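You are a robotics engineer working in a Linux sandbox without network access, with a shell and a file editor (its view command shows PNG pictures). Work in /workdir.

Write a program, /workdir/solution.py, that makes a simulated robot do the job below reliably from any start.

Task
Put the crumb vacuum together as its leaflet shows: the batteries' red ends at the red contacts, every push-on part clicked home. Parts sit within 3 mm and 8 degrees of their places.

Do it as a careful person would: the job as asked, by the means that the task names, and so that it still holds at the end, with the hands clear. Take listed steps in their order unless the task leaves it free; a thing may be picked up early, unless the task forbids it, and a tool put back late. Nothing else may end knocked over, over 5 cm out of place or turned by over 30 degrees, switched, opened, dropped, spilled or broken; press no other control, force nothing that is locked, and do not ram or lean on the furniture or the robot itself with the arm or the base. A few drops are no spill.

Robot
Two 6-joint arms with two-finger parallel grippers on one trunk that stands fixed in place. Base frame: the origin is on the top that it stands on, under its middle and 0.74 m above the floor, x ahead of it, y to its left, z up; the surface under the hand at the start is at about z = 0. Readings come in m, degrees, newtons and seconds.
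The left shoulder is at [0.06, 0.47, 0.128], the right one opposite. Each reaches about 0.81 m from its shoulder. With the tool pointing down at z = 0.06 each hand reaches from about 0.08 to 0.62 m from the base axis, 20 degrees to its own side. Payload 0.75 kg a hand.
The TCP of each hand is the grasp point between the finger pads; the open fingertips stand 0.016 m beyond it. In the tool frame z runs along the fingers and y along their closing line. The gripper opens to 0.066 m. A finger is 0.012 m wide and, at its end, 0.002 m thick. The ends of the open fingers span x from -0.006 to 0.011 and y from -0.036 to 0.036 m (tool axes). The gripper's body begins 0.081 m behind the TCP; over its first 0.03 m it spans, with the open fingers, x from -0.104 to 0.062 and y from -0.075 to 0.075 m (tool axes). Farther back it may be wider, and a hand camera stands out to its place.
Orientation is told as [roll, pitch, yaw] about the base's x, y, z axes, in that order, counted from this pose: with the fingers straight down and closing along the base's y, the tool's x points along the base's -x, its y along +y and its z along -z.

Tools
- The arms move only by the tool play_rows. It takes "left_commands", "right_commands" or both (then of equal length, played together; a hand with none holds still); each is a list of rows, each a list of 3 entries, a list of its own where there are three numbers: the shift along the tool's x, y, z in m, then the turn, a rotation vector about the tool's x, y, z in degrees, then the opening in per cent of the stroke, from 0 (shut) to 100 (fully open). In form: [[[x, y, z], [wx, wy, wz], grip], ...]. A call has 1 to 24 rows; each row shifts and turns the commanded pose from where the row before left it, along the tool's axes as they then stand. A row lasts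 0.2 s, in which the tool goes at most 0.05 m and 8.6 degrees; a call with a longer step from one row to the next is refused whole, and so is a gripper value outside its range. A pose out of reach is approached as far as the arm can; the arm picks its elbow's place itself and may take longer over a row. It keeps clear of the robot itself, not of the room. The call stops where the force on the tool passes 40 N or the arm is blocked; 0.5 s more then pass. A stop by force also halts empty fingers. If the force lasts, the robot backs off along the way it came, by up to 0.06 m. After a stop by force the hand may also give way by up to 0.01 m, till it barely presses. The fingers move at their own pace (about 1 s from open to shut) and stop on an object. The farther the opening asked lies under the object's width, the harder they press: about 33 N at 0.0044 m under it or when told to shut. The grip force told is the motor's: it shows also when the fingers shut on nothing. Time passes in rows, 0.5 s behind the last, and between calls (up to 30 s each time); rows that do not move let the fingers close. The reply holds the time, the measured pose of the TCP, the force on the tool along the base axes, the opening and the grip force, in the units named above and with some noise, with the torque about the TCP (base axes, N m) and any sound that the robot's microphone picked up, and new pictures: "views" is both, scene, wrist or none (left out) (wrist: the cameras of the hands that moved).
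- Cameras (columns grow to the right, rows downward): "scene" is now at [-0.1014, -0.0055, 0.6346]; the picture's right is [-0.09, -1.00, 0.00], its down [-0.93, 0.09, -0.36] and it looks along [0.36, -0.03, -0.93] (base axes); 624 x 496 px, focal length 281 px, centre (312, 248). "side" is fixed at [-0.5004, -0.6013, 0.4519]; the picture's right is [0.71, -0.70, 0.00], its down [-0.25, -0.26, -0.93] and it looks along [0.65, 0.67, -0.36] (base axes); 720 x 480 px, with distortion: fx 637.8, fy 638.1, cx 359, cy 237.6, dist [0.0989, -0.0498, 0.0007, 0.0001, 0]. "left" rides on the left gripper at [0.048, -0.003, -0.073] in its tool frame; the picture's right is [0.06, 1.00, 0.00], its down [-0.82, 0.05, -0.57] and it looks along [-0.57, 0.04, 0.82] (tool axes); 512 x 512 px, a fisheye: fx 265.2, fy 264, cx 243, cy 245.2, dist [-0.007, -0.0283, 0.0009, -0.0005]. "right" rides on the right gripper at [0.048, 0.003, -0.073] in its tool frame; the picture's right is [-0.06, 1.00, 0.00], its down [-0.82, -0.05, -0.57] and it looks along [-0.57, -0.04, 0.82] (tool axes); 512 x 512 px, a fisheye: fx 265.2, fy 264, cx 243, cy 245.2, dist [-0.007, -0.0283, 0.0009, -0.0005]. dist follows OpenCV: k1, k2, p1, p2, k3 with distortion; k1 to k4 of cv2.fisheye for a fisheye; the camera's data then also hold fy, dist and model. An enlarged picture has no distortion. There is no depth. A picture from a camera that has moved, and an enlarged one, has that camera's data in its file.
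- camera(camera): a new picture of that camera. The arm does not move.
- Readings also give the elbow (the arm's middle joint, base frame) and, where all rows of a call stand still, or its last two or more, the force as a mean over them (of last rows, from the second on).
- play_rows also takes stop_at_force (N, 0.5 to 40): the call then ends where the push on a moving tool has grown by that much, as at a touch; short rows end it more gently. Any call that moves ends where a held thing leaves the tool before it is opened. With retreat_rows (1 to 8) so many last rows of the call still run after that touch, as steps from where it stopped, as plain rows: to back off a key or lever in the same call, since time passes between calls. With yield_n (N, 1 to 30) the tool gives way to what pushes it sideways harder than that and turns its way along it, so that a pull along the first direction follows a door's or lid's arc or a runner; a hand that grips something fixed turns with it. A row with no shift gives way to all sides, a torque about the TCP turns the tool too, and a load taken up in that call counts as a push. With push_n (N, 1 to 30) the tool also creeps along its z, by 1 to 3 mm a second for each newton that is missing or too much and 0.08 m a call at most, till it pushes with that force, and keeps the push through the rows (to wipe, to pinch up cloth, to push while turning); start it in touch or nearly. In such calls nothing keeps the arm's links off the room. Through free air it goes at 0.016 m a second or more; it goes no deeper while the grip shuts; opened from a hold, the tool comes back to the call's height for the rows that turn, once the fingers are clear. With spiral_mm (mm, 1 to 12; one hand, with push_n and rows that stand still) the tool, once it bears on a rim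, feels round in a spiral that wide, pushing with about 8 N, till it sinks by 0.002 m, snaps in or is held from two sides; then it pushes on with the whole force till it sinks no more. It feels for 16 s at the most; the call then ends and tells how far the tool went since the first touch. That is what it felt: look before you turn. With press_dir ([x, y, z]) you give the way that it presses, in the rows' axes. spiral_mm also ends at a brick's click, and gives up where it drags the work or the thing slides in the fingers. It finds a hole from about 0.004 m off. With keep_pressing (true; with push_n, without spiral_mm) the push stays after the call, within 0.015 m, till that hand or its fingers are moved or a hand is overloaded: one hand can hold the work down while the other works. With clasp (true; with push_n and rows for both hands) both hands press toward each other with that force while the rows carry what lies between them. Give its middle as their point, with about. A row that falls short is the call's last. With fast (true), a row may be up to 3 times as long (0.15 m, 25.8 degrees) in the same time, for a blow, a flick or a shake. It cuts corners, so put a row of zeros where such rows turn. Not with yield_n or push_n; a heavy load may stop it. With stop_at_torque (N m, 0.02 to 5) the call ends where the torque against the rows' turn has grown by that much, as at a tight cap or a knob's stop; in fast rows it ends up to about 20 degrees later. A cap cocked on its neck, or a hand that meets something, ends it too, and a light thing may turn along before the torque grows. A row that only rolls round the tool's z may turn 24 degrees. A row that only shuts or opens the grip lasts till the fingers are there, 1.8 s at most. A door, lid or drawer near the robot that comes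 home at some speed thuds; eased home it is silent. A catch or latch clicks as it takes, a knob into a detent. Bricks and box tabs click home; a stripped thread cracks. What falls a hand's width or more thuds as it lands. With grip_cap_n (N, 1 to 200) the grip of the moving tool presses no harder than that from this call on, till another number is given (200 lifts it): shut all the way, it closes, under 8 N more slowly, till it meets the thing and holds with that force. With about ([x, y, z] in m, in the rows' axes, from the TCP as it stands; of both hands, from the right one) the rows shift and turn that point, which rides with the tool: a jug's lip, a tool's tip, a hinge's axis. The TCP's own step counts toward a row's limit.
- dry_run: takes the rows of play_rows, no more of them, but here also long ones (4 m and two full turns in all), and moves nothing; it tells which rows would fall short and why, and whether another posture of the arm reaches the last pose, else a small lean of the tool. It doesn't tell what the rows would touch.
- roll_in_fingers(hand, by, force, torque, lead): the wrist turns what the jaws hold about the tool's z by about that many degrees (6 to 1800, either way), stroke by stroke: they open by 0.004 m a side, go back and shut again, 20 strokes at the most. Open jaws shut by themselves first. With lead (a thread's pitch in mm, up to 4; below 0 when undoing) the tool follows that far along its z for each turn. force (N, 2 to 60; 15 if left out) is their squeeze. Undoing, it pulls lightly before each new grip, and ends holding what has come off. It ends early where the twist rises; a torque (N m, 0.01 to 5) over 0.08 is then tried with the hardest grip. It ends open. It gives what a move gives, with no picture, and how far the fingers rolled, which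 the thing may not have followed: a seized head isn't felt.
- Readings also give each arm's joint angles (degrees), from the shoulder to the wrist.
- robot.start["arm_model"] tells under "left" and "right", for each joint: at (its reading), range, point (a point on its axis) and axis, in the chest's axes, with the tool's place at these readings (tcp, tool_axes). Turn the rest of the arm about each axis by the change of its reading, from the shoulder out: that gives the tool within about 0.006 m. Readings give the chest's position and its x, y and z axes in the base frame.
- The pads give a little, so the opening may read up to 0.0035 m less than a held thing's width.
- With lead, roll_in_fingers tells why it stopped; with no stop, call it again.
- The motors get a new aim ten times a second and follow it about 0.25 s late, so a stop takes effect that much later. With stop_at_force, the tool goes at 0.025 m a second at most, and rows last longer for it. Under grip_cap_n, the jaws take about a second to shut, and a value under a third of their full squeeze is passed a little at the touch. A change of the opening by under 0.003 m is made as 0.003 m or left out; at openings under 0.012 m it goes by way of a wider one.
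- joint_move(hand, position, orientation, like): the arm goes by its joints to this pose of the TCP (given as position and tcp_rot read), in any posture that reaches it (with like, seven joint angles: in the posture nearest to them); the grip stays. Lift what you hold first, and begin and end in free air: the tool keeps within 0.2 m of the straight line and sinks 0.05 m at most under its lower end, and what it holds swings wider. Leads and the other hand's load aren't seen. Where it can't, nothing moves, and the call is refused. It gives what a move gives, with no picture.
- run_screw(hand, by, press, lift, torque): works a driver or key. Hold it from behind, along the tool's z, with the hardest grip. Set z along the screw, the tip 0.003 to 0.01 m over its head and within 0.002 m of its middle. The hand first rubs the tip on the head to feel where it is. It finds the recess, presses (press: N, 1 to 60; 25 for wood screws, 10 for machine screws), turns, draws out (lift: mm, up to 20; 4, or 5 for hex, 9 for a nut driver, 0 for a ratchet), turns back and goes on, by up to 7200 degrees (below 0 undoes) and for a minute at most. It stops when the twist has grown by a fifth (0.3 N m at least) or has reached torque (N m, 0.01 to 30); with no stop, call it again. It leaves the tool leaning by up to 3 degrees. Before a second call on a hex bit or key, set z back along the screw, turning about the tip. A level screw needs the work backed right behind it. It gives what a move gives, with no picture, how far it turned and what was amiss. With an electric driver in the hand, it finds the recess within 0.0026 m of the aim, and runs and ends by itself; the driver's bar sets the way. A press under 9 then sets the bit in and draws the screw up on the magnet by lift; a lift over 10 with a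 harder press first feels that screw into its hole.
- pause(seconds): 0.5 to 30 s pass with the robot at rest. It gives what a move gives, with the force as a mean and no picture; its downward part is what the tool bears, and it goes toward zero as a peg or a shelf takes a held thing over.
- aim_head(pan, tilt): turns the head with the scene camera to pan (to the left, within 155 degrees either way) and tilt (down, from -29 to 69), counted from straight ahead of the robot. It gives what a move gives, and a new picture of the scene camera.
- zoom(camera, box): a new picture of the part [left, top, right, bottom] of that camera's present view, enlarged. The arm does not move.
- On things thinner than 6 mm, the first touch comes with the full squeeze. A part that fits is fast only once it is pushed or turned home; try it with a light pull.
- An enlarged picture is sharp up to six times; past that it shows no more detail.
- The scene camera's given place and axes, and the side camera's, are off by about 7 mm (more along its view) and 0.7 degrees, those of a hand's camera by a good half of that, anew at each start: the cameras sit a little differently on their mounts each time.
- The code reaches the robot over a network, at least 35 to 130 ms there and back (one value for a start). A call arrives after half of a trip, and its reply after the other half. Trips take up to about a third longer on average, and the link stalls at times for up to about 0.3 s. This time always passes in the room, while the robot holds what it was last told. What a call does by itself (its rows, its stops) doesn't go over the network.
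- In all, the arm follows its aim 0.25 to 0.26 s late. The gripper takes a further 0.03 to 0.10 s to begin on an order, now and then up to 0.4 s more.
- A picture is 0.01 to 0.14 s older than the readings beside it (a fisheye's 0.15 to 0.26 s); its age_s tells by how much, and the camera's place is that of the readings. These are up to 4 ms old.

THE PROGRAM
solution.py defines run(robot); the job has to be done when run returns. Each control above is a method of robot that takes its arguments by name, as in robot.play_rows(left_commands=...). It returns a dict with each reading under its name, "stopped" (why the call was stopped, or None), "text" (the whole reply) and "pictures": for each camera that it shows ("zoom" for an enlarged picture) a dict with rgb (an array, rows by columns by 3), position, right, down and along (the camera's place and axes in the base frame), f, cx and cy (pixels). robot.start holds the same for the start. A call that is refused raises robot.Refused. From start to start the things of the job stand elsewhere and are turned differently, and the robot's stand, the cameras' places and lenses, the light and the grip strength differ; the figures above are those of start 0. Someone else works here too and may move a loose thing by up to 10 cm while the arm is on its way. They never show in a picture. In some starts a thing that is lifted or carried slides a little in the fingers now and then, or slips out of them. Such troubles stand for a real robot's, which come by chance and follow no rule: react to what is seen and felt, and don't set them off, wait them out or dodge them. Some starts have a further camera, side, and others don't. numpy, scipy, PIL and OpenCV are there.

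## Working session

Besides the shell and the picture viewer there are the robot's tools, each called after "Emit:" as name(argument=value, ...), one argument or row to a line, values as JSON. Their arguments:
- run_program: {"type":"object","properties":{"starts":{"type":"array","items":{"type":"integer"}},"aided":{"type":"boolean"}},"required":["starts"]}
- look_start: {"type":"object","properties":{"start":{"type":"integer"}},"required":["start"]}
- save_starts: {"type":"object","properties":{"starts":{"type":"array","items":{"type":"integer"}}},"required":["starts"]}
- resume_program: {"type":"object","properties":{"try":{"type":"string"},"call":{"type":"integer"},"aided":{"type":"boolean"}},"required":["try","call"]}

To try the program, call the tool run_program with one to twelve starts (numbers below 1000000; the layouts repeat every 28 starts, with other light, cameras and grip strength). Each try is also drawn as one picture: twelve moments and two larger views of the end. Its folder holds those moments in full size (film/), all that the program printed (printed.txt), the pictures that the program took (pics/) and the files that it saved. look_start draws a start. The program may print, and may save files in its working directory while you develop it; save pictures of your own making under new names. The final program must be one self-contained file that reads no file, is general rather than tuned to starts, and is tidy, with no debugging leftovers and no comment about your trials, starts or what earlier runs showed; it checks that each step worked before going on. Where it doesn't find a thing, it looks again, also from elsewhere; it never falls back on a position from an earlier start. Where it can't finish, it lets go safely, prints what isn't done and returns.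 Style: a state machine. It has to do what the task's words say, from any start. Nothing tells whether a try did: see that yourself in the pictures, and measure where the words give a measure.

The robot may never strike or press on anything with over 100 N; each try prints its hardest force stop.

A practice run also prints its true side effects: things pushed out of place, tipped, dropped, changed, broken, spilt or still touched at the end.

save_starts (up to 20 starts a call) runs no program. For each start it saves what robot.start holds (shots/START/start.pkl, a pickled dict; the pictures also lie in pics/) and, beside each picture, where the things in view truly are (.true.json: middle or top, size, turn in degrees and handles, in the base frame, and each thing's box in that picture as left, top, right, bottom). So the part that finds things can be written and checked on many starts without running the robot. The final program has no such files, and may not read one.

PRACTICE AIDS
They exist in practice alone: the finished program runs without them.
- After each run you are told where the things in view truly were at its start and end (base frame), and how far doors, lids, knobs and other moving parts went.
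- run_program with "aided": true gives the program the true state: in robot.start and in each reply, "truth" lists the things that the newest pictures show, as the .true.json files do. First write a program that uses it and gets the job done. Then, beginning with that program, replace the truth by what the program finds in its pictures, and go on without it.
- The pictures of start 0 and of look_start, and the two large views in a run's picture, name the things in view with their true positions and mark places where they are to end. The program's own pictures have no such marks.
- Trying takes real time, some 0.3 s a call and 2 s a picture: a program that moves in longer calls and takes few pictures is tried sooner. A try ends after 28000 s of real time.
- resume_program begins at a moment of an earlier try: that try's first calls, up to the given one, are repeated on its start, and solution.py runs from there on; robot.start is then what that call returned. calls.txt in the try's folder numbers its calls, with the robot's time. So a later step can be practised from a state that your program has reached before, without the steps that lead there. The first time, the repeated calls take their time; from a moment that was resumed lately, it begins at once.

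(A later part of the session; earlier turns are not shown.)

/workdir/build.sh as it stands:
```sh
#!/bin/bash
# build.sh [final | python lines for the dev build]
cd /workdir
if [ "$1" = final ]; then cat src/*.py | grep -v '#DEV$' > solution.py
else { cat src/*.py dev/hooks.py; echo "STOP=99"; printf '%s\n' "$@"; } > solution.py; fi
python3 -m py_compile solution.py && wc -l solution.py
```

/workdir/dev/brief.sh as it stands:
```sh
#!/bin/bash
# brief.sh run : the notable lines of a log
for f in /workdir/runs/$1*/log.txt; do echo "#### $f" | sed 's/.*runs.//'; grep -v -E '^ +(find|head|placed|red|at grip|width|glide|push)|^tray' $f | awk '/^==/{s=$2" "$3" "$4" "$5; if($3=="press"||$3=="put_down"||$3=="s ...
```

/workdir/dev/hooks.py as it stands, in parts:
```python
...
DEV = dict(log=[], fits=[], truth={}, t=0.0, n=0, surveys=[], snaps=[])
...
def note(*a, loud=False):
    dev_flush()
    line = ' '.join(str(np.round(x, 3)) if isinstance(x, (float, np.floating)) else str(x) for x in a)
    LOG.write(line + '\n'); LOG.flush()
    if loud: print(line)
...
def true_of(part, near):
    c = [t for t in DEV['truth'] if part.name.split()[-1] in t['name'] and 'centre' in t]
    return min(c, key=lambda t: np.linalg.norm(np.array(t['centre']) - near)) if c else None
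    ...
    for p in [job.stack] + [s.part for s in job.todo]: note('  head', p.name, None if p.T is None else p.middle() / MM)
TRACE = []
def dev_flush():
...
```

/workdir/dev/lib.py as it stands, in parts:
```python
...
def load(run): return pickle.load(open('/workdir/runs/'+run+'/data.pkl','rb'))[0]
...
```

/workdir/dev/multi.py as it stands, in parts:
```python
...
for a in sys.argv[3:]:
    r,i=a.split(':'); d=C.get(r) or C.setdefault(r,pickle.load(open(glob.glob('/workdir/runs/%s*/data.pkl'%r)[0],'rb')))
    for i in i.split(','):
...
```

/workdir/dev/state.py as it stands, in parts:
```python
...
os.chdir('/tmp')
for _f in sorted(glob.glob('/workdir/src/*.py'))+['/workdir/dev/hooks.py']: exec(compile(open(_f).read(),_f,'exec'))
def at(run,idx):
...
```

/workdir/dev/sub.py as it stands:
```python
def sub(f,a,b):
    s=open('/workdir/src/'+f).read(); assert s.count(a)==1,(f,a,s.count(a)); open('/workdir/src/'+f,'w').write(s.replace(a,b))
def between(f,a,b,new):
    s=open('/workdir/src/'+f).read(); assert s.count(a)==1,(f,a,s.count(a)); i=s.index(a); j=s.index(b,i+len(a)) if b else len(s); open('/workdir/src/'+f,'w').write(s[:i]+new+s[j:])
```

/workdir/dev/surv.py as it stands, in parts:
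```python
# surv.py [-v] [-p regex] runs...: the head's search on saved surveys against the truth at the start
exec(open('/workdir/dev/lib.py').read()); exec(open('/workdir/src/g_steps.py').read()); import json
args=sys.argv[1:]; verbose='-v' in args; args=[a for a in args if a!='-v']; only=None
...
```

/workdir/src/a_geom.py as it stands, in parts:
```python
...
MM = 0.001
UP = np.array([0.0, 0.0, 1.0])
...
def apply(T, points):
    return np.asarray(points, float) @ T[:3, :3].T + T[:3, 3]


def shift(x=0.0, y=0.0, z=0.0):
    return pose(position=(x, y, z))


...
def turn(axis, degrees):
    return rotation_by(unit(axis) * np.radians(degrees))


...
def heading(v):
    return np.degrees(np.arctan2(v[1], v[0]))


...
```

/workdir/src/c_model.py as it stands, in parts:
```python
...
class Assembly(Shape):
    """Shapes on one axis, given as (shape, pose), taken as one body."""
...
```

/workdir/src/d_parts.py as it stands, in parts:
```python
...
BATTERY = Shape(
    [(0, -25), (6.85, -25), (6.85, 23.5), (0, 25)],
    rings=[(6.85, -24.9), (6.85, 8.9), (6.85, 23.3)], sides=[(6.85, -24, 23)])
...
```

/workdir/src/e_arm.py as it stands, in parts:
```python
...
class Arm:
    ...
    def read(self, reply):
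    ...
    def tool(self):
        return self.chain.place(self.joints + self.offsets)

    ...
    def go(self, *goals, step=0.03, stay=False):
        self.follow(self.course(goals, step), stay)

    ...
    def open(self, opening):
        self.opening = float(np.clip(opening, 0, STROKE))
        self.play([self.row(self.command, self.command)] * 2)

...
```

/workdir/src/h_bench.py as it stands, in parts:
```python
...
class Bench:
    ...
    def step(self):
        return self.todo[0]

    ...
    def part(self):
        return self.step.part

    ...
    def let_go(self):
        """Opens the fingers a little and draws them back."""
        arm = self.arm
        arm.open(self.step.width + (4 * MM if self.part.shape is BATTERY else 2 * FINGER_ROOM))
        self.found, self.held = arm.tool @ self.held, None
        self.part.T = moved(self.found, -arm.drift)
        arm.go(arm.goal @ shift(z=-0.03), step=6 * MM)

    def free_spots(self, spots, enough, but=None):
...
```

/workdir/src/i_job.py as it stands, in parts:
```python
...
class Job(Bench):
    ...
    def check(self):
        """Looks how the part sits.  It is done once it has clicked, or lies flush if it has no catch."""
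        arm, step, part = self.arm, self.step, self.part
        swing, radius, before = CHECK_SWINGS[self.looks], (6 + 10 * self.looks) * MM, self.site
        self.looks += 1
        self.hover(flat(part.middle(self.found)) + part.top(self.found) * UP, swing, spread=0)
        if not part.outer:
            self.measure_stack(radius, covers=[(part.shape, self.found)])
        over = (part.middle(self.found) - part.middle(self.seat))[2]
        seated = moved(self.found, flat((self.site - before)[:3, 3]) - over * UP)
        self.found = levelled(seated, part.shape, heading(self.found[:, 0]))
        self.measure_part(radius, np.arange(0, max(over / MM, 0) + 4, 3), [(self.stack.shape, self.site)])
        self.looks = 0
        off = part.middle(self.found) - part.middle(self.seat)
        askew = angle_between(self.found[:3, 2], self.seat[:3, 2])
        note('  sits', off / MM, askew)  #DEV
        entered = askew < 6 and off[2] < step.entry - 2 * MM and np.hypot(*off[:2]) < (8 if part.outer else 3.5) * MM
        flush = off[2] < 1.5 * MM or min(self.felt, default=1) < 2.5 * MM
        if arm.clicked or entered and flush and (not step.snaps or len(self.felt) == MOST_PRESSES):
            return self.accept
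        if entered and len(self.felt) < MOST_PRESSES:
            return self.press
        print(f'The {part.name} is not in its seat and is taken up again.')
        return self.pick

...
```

```bash
cd /workdir; cat > /tmp/e1.py <<'E'
exec(open('/workdir/dev/sub.py').read())
J='i_job.py'; H='h_bench.py'
sub(J,"if arm.clicked or entered and flush and","if step.snaps and arm.clicked or entered and flush and")
sub(H,"""        arm.open(self.step.width + (4 * MM""","""        dev_release(self, 'before')  #DEV
        arm.open(self.step.width + (4 * MM""")
sub(H,"""        arm.go(arm.goal @ shift(z=-0.03), step=6 * MM)
""","""        dev_release(self, 'open')  #DEV
        arm.go(arm.goal @ shift(z=-0.03), step=6 * MM)
        dev_release(self, 'back')  #DEV
""")
s=open('/workdir/dev/hooks.py').read().replace("TRACE = []","""def dev_release(job, what):
    if job.part.shape is BATTERY and DEV['truth']:
        job.robot.camera(camera=job.arm.side); p = job.arm.tool[:3, 3]
        b = true_of(job.part, p); d = [t for t in DEV['truth'] if 'deck' in t['name']]
        if b and d: note('  release', what, 'tool', p / MM, 'bat', np.array(b['centre']) / MM, b['yaw'], 'deck', np.array(d[0]['centre']) / MM, d[0]['yaw'])
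TRACE = []"""); open('/workdir/dev/hooks.py','w').write(s)
E
python3 /tmp/e1.py; ./build.sh
```

```text
1864 solution.py
```

Emit:
run_program(
  starts=[26,22,18,4],
  aided=true,
)

```text
start 26: the program ran to its end; ended at 1004 s after 818 calls; force stops 0; side effects: none; picture: runs/036_start26/film.png
truly, at the start (base frame, m): dust pot middle [0.254, 0.014, 0.021], turned -166.0 degrees; mesh filter middle [0.181, 0.173, 0.01], turned -5.0 degrees; fan wheel middle [0.071, 0.342, 0.013], turned 94.0 degrees; small motor middle [0.064, -0.245, 0.016], turned -42.0 degrees; red-tipped battery middle [0.108, -0.151, 0.011], turned -88.0 degrees; red-tipped battery middle [0.109, -0.201, 0.011], turned -88.0 degrees; inlet valve middle [0.099, 0.234, 0.009], turned 49.0 degrees; fan housing middle [0.228, 0.307, 0.02], turned -90.0 degrees; battery deck middle [0.243, -0.174, 0.019], turned -88.0 degrees; top shell middle [0.264, -0.303, 0.029], turned -176.0 degrees; push button middle [0.067, -0.32, 0.014], turned -8.0 degrees; crumb vacuum leaflet middle [0.48, 0.008, 0.133], turned -92.0 degrees; green parts tray middle [0.185, -0.238, 0.011], turned -88.0 degrees; green parts tray middle [0.168, 0.245, 0.007], turned -90.0 degrees; yellow cloth middle [0.319, -0.551, 0.019], its own corners [[0.415, -0.625, 0.001], [0.371, -0.531, 0.001], [0.205, -0.461, 0.001], [0.344, -0.548, 0.047]], 27% lying open
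truly, at the end (base frame, m): dust pot middle [0.215, 0.013, 0.021], turned -167.0 degrees; mesh filter middle [0.215, 0.012, 0.035], turned -69.0 degrees; fan wheel middle [0.215, 0.012, 0.055], turned 15.0 degrees; small motor middle [0.215, 0.013, 0.08], turned -73.0 degrees; red-tipped battery middle [0.223, 0.039, 0.082], turned 72.0 degrees; red-tipped battery middle [0.206, -0.014, 0.082], turned -108.0 degrees; inlet valve middle [0.215, 0.013, 0.017], turned 54.0 degrees; fan housing middle [0.215, 0.013, 0.05], turned -122.0 degrees; battery deck middle [0.215, 0.013, 0.076], turned -107.0 degrees; top shell middle [0.215, 0.013, 0.094], turned -147.0 degrees; push button middle [0.215, 0.013, 0.117], turned -29.0 degrees; yellow cloth middle [0.319, -0.551, 0.019], its own corners [[0.415, -0.625, 0.001], [0.371, -0.531, 0.001], [0.205, -0.461, 0.001], [0.344, -0.548, 0.047]], 27% lying open; green duster middle [0.298, 0.554, 0.013], its own corners [[0.252, 0.494, 0.006], [0.265, 0.502, 0.013], [0.239, 0.519, 0.007], [0.295, 0.487, 0.013]], 29% lying open; green parts tray middle [0.168, 0.245, 0.007], turned -90.0 degrees; green parts tray middle [0.185, -0.241, 0.011], turned -88.0 degrees
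The crumb vacuum is put together.

start 22: the program ran to its end; ended at 885 s after 746 calls; force stops 0; side effects: none; picture: runs/036_start22/film.png
truly, at the start (base frame, m): dust pot middle [0.228, 0.036, 0.021], turned 89.0 degrees; mesh filter middle [0.219, 0.187, 0.01], turned -88.0 degrees; fan wheel middle [0.073, 0.294, 0.013], turned -111.0 degrees; small motor middle [0.128, -0.313, 0.016], turned 134.0 degrees; red-tipped battery middle [0.102, -0.141, 0.011], turned -87.0 degrees; red-tipped battery middle [0.105, -0.191, 0.011], turned -87.0 degrees; inlet valve middle [0.077, 0.216, 0.009], turned -51.0 degrees; fan housing middle [0.233, 0.301, 0.02], turned 0.0 degrees; battery deck middle [0.238, -0.161, 0.019], turned -87.0 degrees; top shell middle [0.244, -0.285, 0.029], turned -87.0 degrees; push button middle [0.004, -0.197, 0.01], turned -43.0 degrees; crumb vacuum leaflet middle [0.494, 0.013, 0.133], turned -102.0 degrees; green parts tray middle [0.181, -0.227, 0.011], turned -87.0 degrees; green parts tray middle [0.157, 0.247, 0.007], turned -88.0 degrees; blue parts tray middle [0.338, -0.14, -0.22], turned -90.0 degrees; white parts tray middle [0.338, 0.12, -0.221], turned -90.0 degrees
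truly, at the end (base frame, m): dust pot middle [0.208, 0.004, 0.021], turned 89.0 degrees; mesh filter middle [0.209, 0.005, 0.035], turned -71.0 degrees; fan wheel middle [0.209, 0.003, 0.055], turned -104.0 degrees; small motor middle [0.209, 0.004, 0.08], turned 108.0 degrees; red-tipped battery middle [0.217, 0.031, 0.082], turned 73.0 degrees; red-tipped battery middle [0.2, -0.023, 0.082], turned -108.0 degrees; inlet valve middle [0.208, 0.004, 0.017], turned -31.0 degrees; fan housing middle [0.208, 0.004, 0.05], turned -29.0 degrees; battery deck middle [0.208, 0.004, 0.076], turned -107.0 degrees; top shell middle [0.208, 0.004, 0.094], turned -57.0 degrees; push button middle [0.208, 0.004, 0.118], turned -73.0 degrees; yellow cloth middle [0.318, -0.552, 0.019], its own corners [[0.415, -0.626, 0.001], [0.371, -0.531, 0.001], [0.205, -0.461, 0.001], [0.344, -0.548, 0.047]], 27% lying open; green duster middle [0.298, 0.554, 0.013], its own corners [[0.252, 0.494, 0.006], [0.265, 0.502, 0.013], [0.239, 0.519, 0.007], [0.295, 0.487, 0.013]], 29% lying open; green parts tray middle [0.157, 0.247, 0.007], turned -88.0 degrees; green parts tray middle [0.181, -0.228, 0.011], turned -87.0 degrees
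The crumb vacuum is put together.

start 18: the program ran to its end; ended at 854 s after 717 calls; force stops 0; side effects: none; picture: runs/036_start18/film.png
truly, at the start (base frame, m): dust pot middle [0.257, 0.019, 0.021], turned -128.0 degrees; mesh filter middle [0.22, 0.18, 0.01], turned -89.0 degrees; fan wheel middle [0.103, 0.329, 0.013], turned -6.0 degrees; small motor middle [0.237, -0.415, 0.012], turned 115.0 degrees; red-tipped battery middle [0.104, -0.139, 0.011], turned -90.0 degrees; red-tipped battery middle [0.104, -0.189, 0.011], turned -90.0 degrees; inlet valve middle [0.14, 0.199, 0.009], turned -29.0 degrees; fan housing middle [0.218, 0.304, 0.02], turned -89.0 degrees; battery deck middle [0.238, -0.166, 0.019], turned -90.0 degrees; top shell middle [0.238, -0.29, 0.029], turned -90.0 degrees; push button middle [0.075, -0.333, 0.014], turned -141.0 degrees; crumb vacuum leaflet middle [0.463, 0.048, 0.133], turned -85.0 degrees; green parts tray middle [0.178, -0.228, 0.011], turned -90.0 degrees; green parts tray middle [0.159, 0.241, 0.007], turned -89.0 degrees; yellow cloth middle [0.319, -0.551, 0.019], its own corners [[0.415, -0.625, 0.001], [0.371, -0.531, 0.001], [0.205, -0.461, 0.001], [0.344, -0.548, 0.047]], 27% lying open
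truly, at the end (base frame, m): dust pot middle [0.222, 0.007, 0.021], turned -130.0 degrees; mesh filter middle [0.222, 0.006, 0.035], turned -69.0 degrees; fan wheel middle [0.223, 0.007, 0.055], turned -1.0 degrees; small motor middle [0.222, 0.007, 0.08], turned 115.0 degrees; red-tipped battery middle [0.233, 0.033, 0.082], turned 70.0 degrees; red-tipped battery middle [0.212, -0.018, 0.082], turned -112.0 degrees; inlet valve middle [0.222, 0.007, 0.017], turned -22.0 degrees; fan housing middle [0.222, 0.007, 0.05], turned -117.0 degrees; battery deck middle [0.222, 0.007, 0.076], turned -112.0 degrees; top shell middle [0.222, 0.007, 0.094], turned -61.0 degrees; push button middle [0.222, 0.007, 0.117], turned -72.0 degrees; yellow cloth middle [0.319, -0.551, 0.019], its own corners [[0.415, -0.625, 0.001], [0.371, -0.531, 0.001], [0.205, -0.461, 0.001], [0.344, -0.548, 0.047]], 27% lying open; green duster middle [0.298, 0.554, 0.013], its own corners [[0.252, 0.494, 0.006], [0.265, 0.502, 0.013], [0.239, 0.519, 0.007], [0.295, 0.487, 0.013]], 29% lying open; green parts tray middle [0.178, -0.23, 0.011], turned -90.0 degrees; green parts tray middle [0.159, 0.241, 0.007], turned -89.0 degrees
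The crumb vacuum is put together.

start 4: the program ran to its end; ended at 852 s after 694 calls; force stops 0; side effects: none; picture: runs/036_start4/film.png
truly, at the start (base frame, m): dust pot middle [0.238, 0.009, 0.021], turned 99.0 degrees; mesh filter middle [0.227, 0.204, 0.01], turned -79.0 degrees; fan wheel middle [0.064, 0.326, 0.013], turned -157.0 degrees; small motor middle [0.074, -0.298, 0.016], turned -131.0 degrees; red-tipped battery middle [0.111, -0.143, 0.011], turned -91.0 degrees; red-tipped battery middle [0.11, -0.193, 0.011], turned -91.0 degrees; inlet valve middle [0.15, 0.178, 0.009], turned 26.0 degrees; fan housing middle [0.203, 0.326, 0.02], turned -79.0 degrees; battery deck middle [0.244, -0.174, 0.019], turned -91.0 degrees; top shell middle [0.241, -0.298, 0.029], turned -91.0 degrees; push button middle [0.159, -0.247, 0.014], turned -84.0 degrees; crumb vacuum leaflet middle [0.489, 0.006, 0.133], turned -99.0 degrees; green parts tray middle [0.156, 0.254, 0.007], turned -79.0 degrees; green parts tray middle [0.183, -0.234, 0.011], turned -91.0 degrees
truly, at the end (base frame, m): dust pot middle [0.237, 0.007, 0.021], turned 102.0 degrees; mesh filter middle [0.237, 0.007, 0.035], turned -69.0 degrees; fan wheel middle [0.237, 0.007, 0.055], turned -131.0 degrees; small motor middle [0.237, 0.006, 0.08], turned 80.0 degrees; red-tipped battery middle [0.247, 0.033, 0.082], turned 72.0 degrees; red-tipped battery middle [0.228, -0.02, 0.082], turned -109.0 degrees; inlet valve middle [0.237, 0.007, 0.017], turned 33.0 degrees; fan housing middle [0.237, 0.007, 0.05], turned -99.0 degrees; battery deck middle [0.237, 0.007, 0.076], turned -109.0 degrees; top shell middle [0.237, 0.007, 0.094], turned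 -67.0 degrees; push button middle [0.237, 0.007, 0.117], turned -79.0 degrees; green duster middle [0.298, 0.554, 0.013], its own corners [[0.252, 0.494, 0.006], [0.265, 0.502, 0.013], [0.239, 0.519, 0.007], [0.295, 0.487, 0.013]], 29% lying open; yellow cloth middle [0.319, -0.551, 0.019], its own corners [[0.415, -0.625, 0.001], [0.371, -0.531, 0.001], [0.205, -0.461, 0.001], [0.344, -0.548, 0.047]], 27% lying open; green parts tray middle [0.183, -0.236, 0.011], turned -91.0 degrees; green parts tray middle [0.156, 0.254, 0.007], turned -79.0 degrees
The crumb vacuum is put together.
```

```bash
cd /workdir; dev/brief.sh 036 | cut -c1-200; grep -h "release" runs/036_start*/log.txt; grep -h -A3 "== .* carry \(mesh\|fan hou\|battery deck\|top\)" runs/036*/log.txt | grep "dust pot" | cut -c1-120; tail -qn2 runs/036*/log.txt
```

```text
036_start18/log.txt
[6] shift_stack inlet valve
[61] insert first battery   left 5.384 False
[70] press second battery
[83] put_down push button
036_start22/log.txt
[6] shift_stack inlet valve
[16] press inlet valve
[55] put_down motor t=531
[76] press second battery
[83] insert top shell   left 4.892 False
036_start26/log.txt
[6] shift_stack inlet valve
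[21] insert mesh filter   left 10.775 False
[36] put_down fan wheel
[59] put_down motor t=608
[62] pick motor t=632   fit#55 motor sup 0.50 n 298 at [ 163.4 -224.2   16.3] d [-0.6 -0.1  0.2] tilt 89.8 true [ 169. -229.   16.] 90
[73] press first battery
[82] press second battery
[82] press second battery   left 2.916 False
[84] press second battery
036_start4/log.txt
[48] put_down motor t=474
[51] pick motor t=504   fit#49 motor sup 0.50 n 359 at [ 278.4 -198.    16.8] d [-0.2  0.2  0.6] tilt 88.6 true [ 280. -197.   16.] 90
[69] press second battery
[85] press push button
  release before tool [210.4   42.53  98.61] bat [232.  31.  88.] 68.0 deck [222.   7.  76.] -113.0
  release open tool [210.3   42.53  98.91] bat [233.  33.  82.] 71.0 deck [222.   7.  76.] -112.0
  release back tool [210.52  41.01 123.86] bat [233.  33.  82.] 71.0 deck [222.   7.  76.] -112.0
  release before tool [230.75 -22.75  92.37] bat [212. -19.  82.] -112.0 deck [222.   7.  76.] -112.0
  release open tool [231.96 -22.34  92.6 ] bat [212. -19.  82.] -112.0 deck [222.   7.  76.] -112.0
  release back tool [230.82 -24.95 119.41] bat [212. -19.  82.] -112.0 deck [222.   7.  76.] -112.0
  release before tool [198.25  35.89  94.41] bat [217.  31.  82.] 73.0 deck [208.   4.  76.] -107.0
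  release open tool [197.86  36.2   94.42] bat [217.  31.  82.] 73.0 deck [208.   4.  76.] -107.0
  release back tool [197.56  33.57 118.36] bat [217.  31.  82.] 73.0 deck [208.   4.  76.] -107.0
  release before tool [221.14 -30.08  92.68] bat [201. -23.  82.] -107.0 deck [208.   4.  76.] -107.0
  release open tool [220.72 -30.67  92.61] bat [201. -23.  82.] -107.0 deck [208.   4.  76.] -107.0
  release back tool [220.32 -32.38 117.35] bat [200. -23.  82.] -108.0 deck [208.   4.  76.] -107.0
  release before tool [216.68 -17.3   93.62] bat [206. -15.  82.] -110.0 deck [216.  12.  76.] -109.0
  release open tool [216.2  -18.3   92.52] bat [206. -15.  82.] -110.0 deck [216.  12.  76.] -109.0
  release back tool [215.79 -19.19 121.77] bat [206. -15.  82.] -111.0 deck [216.  12.  76.] -109.0
  release before tool [192.05  50.3   94.08] bat [223.  39.  83.] 71.0 deck [216.  13.  76.] -108.0
  release open tool [192.25  50.3   94.07] bat [224.  40.  82.] 71.0 deck [216.  13.  76.] -108.0
  release back tool [191.66  49.09 121.98] bat [224.  40.  82.] 71.0 deck [216.  13.  76.] -108.0
  release before tool [225.26  38.28  94.06] bat [248.  32.  82.] 70.0 deck [238.   7.  76.] -111.0
  release open tool [224.75  38.37  94.24] bat [248.  32.  82.] 71.0 deck [237.   6.  76.] -110.0
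  release back tool [225.46  37.6  121.16] bat [247.  33.  82.] 71.0 deck [237.   7.  76.] -110.0
  release before tool [244.46 -28.49  94.67] bat [227. -20.  82.] -109.0 deck [236.   7.  76.] -109.0
  release open tool [244.35 -28.2   94.65] bat [227. -20.  82.] -109.0 deck [237.   7.  76.] -109.0
  release back tool [244.02 -28.93 122.52] bat [227. -20.  82.] -109.0 deck [237.   7.  76.] -109.0
  fit#17 dust pot sup 0.85 n 521 at [220.5   4.2  20.1] d [ 0.1 -0.6  0. ] tilt 0.2 true [224.  11.  21.] 0
  fit#24 dust pot sup 0.68 n 337 at [220.8   3.3  20.1] d [-0.9  1.7 -0.2] tilt 0.1 true [224.  10.  21.] 0
  fit#43 dust pot sup 0.75 n 279 at [220.9  12.8  32.9] d [-0.4 -0.   0.2] tilt 0.2 true [223.  11.  21.] 0
  fit#73 dust pot sup 0.70 n 194 at [220.2   9.3  50.5] d [-0.3 -0.8 -0.4] tilt 0.1 true [222.   7.  21.] 0
  fit#19 dust pot sup 0.81 n 511 at [213.4   3.4  20.6] d [ 0.1 -0.8 -0.4] tilt 0.1 true [209.   4.  21.] 0
  fit#26 dust pot sup 0.69 n 333 at [213.8   2.9  20.4] d [ 0.3 -1.2 -0.7] tilt 0.1 true [209.   3.  21.] 0
  fit#45 dust pot sup 0.86 n 291 at [209.3   1.4  32.3] d [-1.8 -3.   0.1] tilt 0.3 true [209.   3.  21.] 0
  fit#78 dust pot sup 0.79 n 195 at [209.3   1.5  49.9] d [-1.  -1.2 -0.8] tilt 0.3 true [208.   4.  21.] 0
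  fit#80 dust pot sup 0.77 n 216 at [209.3   1.6  50. ] d [0.  0.3 0. ] tilt 0.3 true [208.   4.  21.] 0
  fit#17 dust pot sup 0.70 n 472 at [218.2   5.8  20.5] d [0.4 0.7 0.1] tilt 0.1 true [223.   5.  21.] 0
  fit#19 dust pot sup 0.69 n 511 at [217.8   6.5  20.6] d [-0.3  0.7  0. ] tilt 0.1 true [223.   6.  21.] 0
  fit#26 dust pot sup 0.62 n 370 at [218.6   8.6  20.7] d [0.7 1.  0.1] tilt 0.0 true [223.   8.  21.] 0
  fit#48 dust pot sup 0.84 n 305 at [210.1  15.3  32.5] d [-1.2 -1.3 -0.4] tilt 0.3 true [222.  12.  21.] 0
  fit#85 dust pot sup 0.74 n 195 at [203.9  16.3  49.9] d [ 0.1 -1.6 -0.5] tilt 0.3 true [216.  13.  21.] 0
  fit#16 dust pot sup 0.78 n 563 at [233.6   5.9  21. ] d [ 0.6 -0.6 -0.2] tilt 0.1 true [239.   8.  21.] 0
  fit#23 dust pot sup 0.67 n 430 at [233.2   5.6  20.7] d [-0.4  0.2 -0.4] tilt 0.0 true [238.   8.  21.] 0
  fit#42 dust pot sup 0.86 n 258 at [234.8   6.4  32.7] d [ 0.8  1.4 -0.2] tilt 0.2 true [237.   7.  21.] 0
  fit#75 dust pot sup 0.72 n 209 at [234.5   6.1  50.3] d [ 1.7  0.9 -1. ] tilt 0.3 true [237.   7.  21.] 0
== [91] plan  t=846 call=714 cpu=215
== [92] finish  t=846 call=714 cpu=215
== [95] plan  t=878 call=743 cpu=211
== [96] finish  t=878 call=743 cpu=211
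== [101] plan  t=997 call=815 cpu=231
== [102] finish  t=997 call=815 cpu=231
== [88] plan  t=844 call=691 cpu=168
== [89] finish  t=844 call=691 cpu=168
```

```bash
cd /workdir; cat > dev/rel.py <<'E'
# relative error (stack - part) in carry, in tool axes, against the truth
exec(open('/workdir/dev/lib.py').read())
def getshape(n): return eval(n) if isinstance(n,str) else Assembly([(getshape(s),T) for s,T in n])
R={}
for run in sys.argv[1:]:
  for path in sorted(glob.glob('/workdir/runs/%s*/data.pkl'%run)):
    F=pickle.load(open(path,'rb'))['fits']
    for a,b in zip(F,F[1:]):
        if a['state']==b['state']=='carry' and b['name']=='dust pot'!=a['name'] and a['truth'] and b['truth'] and b['support']>.45:
            S=getshape(a['shape'] or 'VALVE'); sb=getshape(b['shape'])
            ea=apply(a['found'],S.middle)-a['truth']['centre']; eb=apply(b['found'],sb.top*UP)-sb.top*UP-(np.array(b['truth']['centre'])-.021*UP)
            Rt=turn(UP,heading(a['tool'][:3,1])+90); side=(Rt.T@(b['found'][:3,3]-apply(a['found'],S.middle)))/MM
            R.setdefault(a['name'].replace('first ','').replace('second ',''),[]).append((path.split('/')[-2],Rt.T@(eb-ea)/MM,side))
for k,v in R.items():
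    E=np.array([e for _,e,_ in v]); print(k,len(v),'mean',E.mean(0).round(1),'sd',E.std(0).round(1),'|',' '.join('(%.1f,%.1f%s)'%(e[0],e[1],'' if abs(s[1])<20 else '+' if s[1]>0 else '-') for _,e,s in v[:14]))
E
python3 dev/rel.py 032 033; echo; python3 dev/rel.py 035 036; grep -A4 "== \[21\]" runs/036_start26/log.txt | cut -c1-400;  grep -A4 "== \[83\]" runs/036_start22/log.txt | cut -c1-500
```

```text
inlet valve 7 mean [-0.2  0.1 -0.7] sd [0.4 0.4 0.4] | (-0.1,-0.6) (0.4,0.7) (-0.6,0.4) (0.4,0.4) (-0.6,-0.4) (-0.5,0.0) (-0.1,0.1)
mesh filter 7 mean [-0.2 -0.3  2.4] sd [0.3 0.3 0.3] | (-0.2,-0.0) (0.0,-0.4) (0.4,-1.0) (-0.5,0.2) (-0.2,-0.4) (-0.1,-0.2) (-0.5,-0.2)
fan housing 7 mean [-0.1 -0.1  0.3] sd [0.3 0.4 0.2] | (0.6,-0.2) (-0.3,0.2) (-0.3,-0.8) (-0.2,-0.4) (-0.0,-0.3) (-0.3,-0.1) (-0.4,0.6)
fan wheel 5 mean [ 0.  -0.3  0.5] sd [0.4 0.3 0.1] | (0.2,-0.3) (0.3,0.1) (-0.3,-0.3) (0.5,-0.9) (-0.6,-0.1)
battery deck 5 mean [-0.2 -0.3 -0.1] sd [0.4 0.3 0.3] | (-0.4,-0.2) (0.2,0.1) (0.1,-0.6) (-0.8,-0.5) (-0.2,-0.5)
motor 9 mean [-1.6  0.2 -0.1] sd [1.2 0.4 0.6] | (-3.9,-0.3) (-2.8,-0.3) (-3.1,0.6) (-0.5,0.1) (-0.8,0.7) (-0.5,0.4) (-0.8,0.1) (-0.7,0.7) (-1.1,-0.2)
battery 15 mean [-0.3  0.4  0.4] sd [0.7 0.4 0.4] | (0.4,0.6-) (0.2,-0.3-) (-0.2,-0.1-) (-0.3,0.2-) (0.4,0.5-) (0.1,0.7-) (-0.1,0.7-) (0.5,0.2-) (-1.3,-0.2-) (-1.0,-0.1-) (-1.1,0.7-) (-1.6,0.4-) (-1.2,0.8-) (0.9,1.1-)
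top shell 5 mean [ 0.1 -0.4  0.6] sd [0.3 0.8 0.3] | (-0.3,-1.2) (-0.2,-1.1) (0.4,0.0) (0.1,-0.7) (0.3,0.8)
push button 5 mean [ 0.3 -0.1 -0.4] sd [0.1 0.5 0.4] | (0.3,-0.4) (0.1,-0.6) (0.3,-0.1) (0.5,0.8) (0.1,-0.3)

inlet valve 8 mean [-0.1 -0.2 -0.7] sd [0.4 0.2 0.3] | (0.1,-0.3) (0.4,0.1) (-0.6,-0.3) (0.5,-0.4) (-0.4,-0.3) (-0.1,-0.3) (-0.4,-0.1) (-0.0,0.2)
mesh filter 10 mean [-0.5  0.1  2. ] sd [1.2 0.5 0.4] | (0.2,-0.4+) (-2.0,0.4+) (-2.4,0.6+) (-1.7,-0.3+) (-0.0,0.2+) (0.5,0.1+) (-1.6,0.8+) (0.7,-1.0+) (0.8,-0.2+) (0.3,0.5+)
fan housing 8 mean [-0.6 -0.1 -0. ] sd [1.1 0.4 0.3] | (0.2,-0.4+) (-2.4,0.3+) (-2.0,0.1+) (-0.3,-0.2+) (-0.0,0.1+) (-1.1,0.3+) (1.0,-0.3+) (0.0,-0.7+)
fan wheel 8 mean [ 0.  -0.2  0.5] sd [0.3 0.4 0.3] | (-0.1,0.2) (0.3,-0.5) (0.5,-0.4) (0.3,-0.6) (-0.2,-0.6) (0.3,0.1) (-0.3,0.2) (-0.5,0.3)
battery deck 8 mean [ 0.2 -0.1  0. ] sd [1.3 0.7 0.3] | (0.3,-0.3+) (-0.7,0.3+) (1.6,-1.0+) (-0.6,0.4+) (0.6,0.4+) (1.8,-1.2+) (0.9,0.2+) (-2.4,0.6+)
motor 7 mean [-1.3  0.2 -0.5] sd [0.5 0.4 0.4] | (-1.4,0.4) (-1.8,0.2) (-0.3,0.5) (-1.5,0.4) (-1.8,-0.2) (-0.8,-0.4) (-1.5,0.8)
battery 17 mean [ 0.3  0.1 -0. ] sd [0.7 0.4 0.7] | (0.6,-0.0-) (0.3,0.6-) (0.9,-0.2-) (-0.3,0.5+) (0.2,0.5-) (0.2,-0.3-) (0.2,-0.1-) (0.7,0.5-) (0.4,-0.6-) (0.5,-0.0-) (0.3,-0.6-) (-0.0,0.1-) (-1.4,0.3-) (-0.3,0.5-)
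top shell 8 mean [ 0.5 -0.1 -0.1] sd [1.2 0.3 0.5] | (1.0,-0.1+) (0.0,-0.1+) (-0.6,-0.1+) (-0.5,0.7+) (1.8,-0.2+) (2.2,-0.4+) (1.6,-0.4+) (-1.4,0.1+)
push button 7 mean [-0.1  0.2 -0.3] sd [0.5 0.4 0.3] | (0.0,0.4) (-0.2,-0.1) (0.5,0.7) (-0.7,0.4) (0.5,0.5) (-0.7,-0.1) (0.2,-0.5)
== [21] insert mesh filter t=249 call=143 cpu=116
    glide 14.0(1.1,-1.5|-1) 9.9(1.1,0.4|-1) 8.1(0.8,0.7|1) 5.6(0.8,0.8|1) 2.9(-0.0,1.0|-0) 2.1(-0.1,1.1|-0) 0.8(-0.4,0.4|-0) -0.9(-0.2,-0.2|-1)
    push F0:13.6(-0.1,-0.3|4N) F3:12.5(-0.2,-0.1|8N) F3:11.5(-0.3,-0.5|8N) F3:11.3(-0.4,0.1|4N) F6:11.0(-0.3,-0.4|8N) F9:10.8(-0.2,-0.3|10N)
  left 10.775 False
== [22] carry mesh filter t=269 call=160 cpu=116
== [83] insert top shell t=778 call=634 cpu=203
    glide 22.4(2.1,1.7|-6) 16.5(1.9,0.8|-7) 10.6(0.5,-0.0|-8) 7.3(0.6,-0.3|-8) 4.8(0.6,-0.4|-9) 5.0(-0.0,-0.1|-7) 3.9(-0.2,0.4|-7) 3.9(-0.4,0.8|-5) 1.9(-0.5,0.1|-6) 1.5(-0.6,0.3|-5) -1.8(-0.6,-0.8|-8)
    push F0:5.3(0.3,-0.4|1N) F0:5.0(0.3,-0.4|1N) F3:5.1(0.6,-1.6|-1N) F6:5.1(0.3,-1.6|1N) F9:4.9(0.3,-1.5|5N)
  left 4.892 False
== [84] carry top shell t=796 call=653 cpu=204
```

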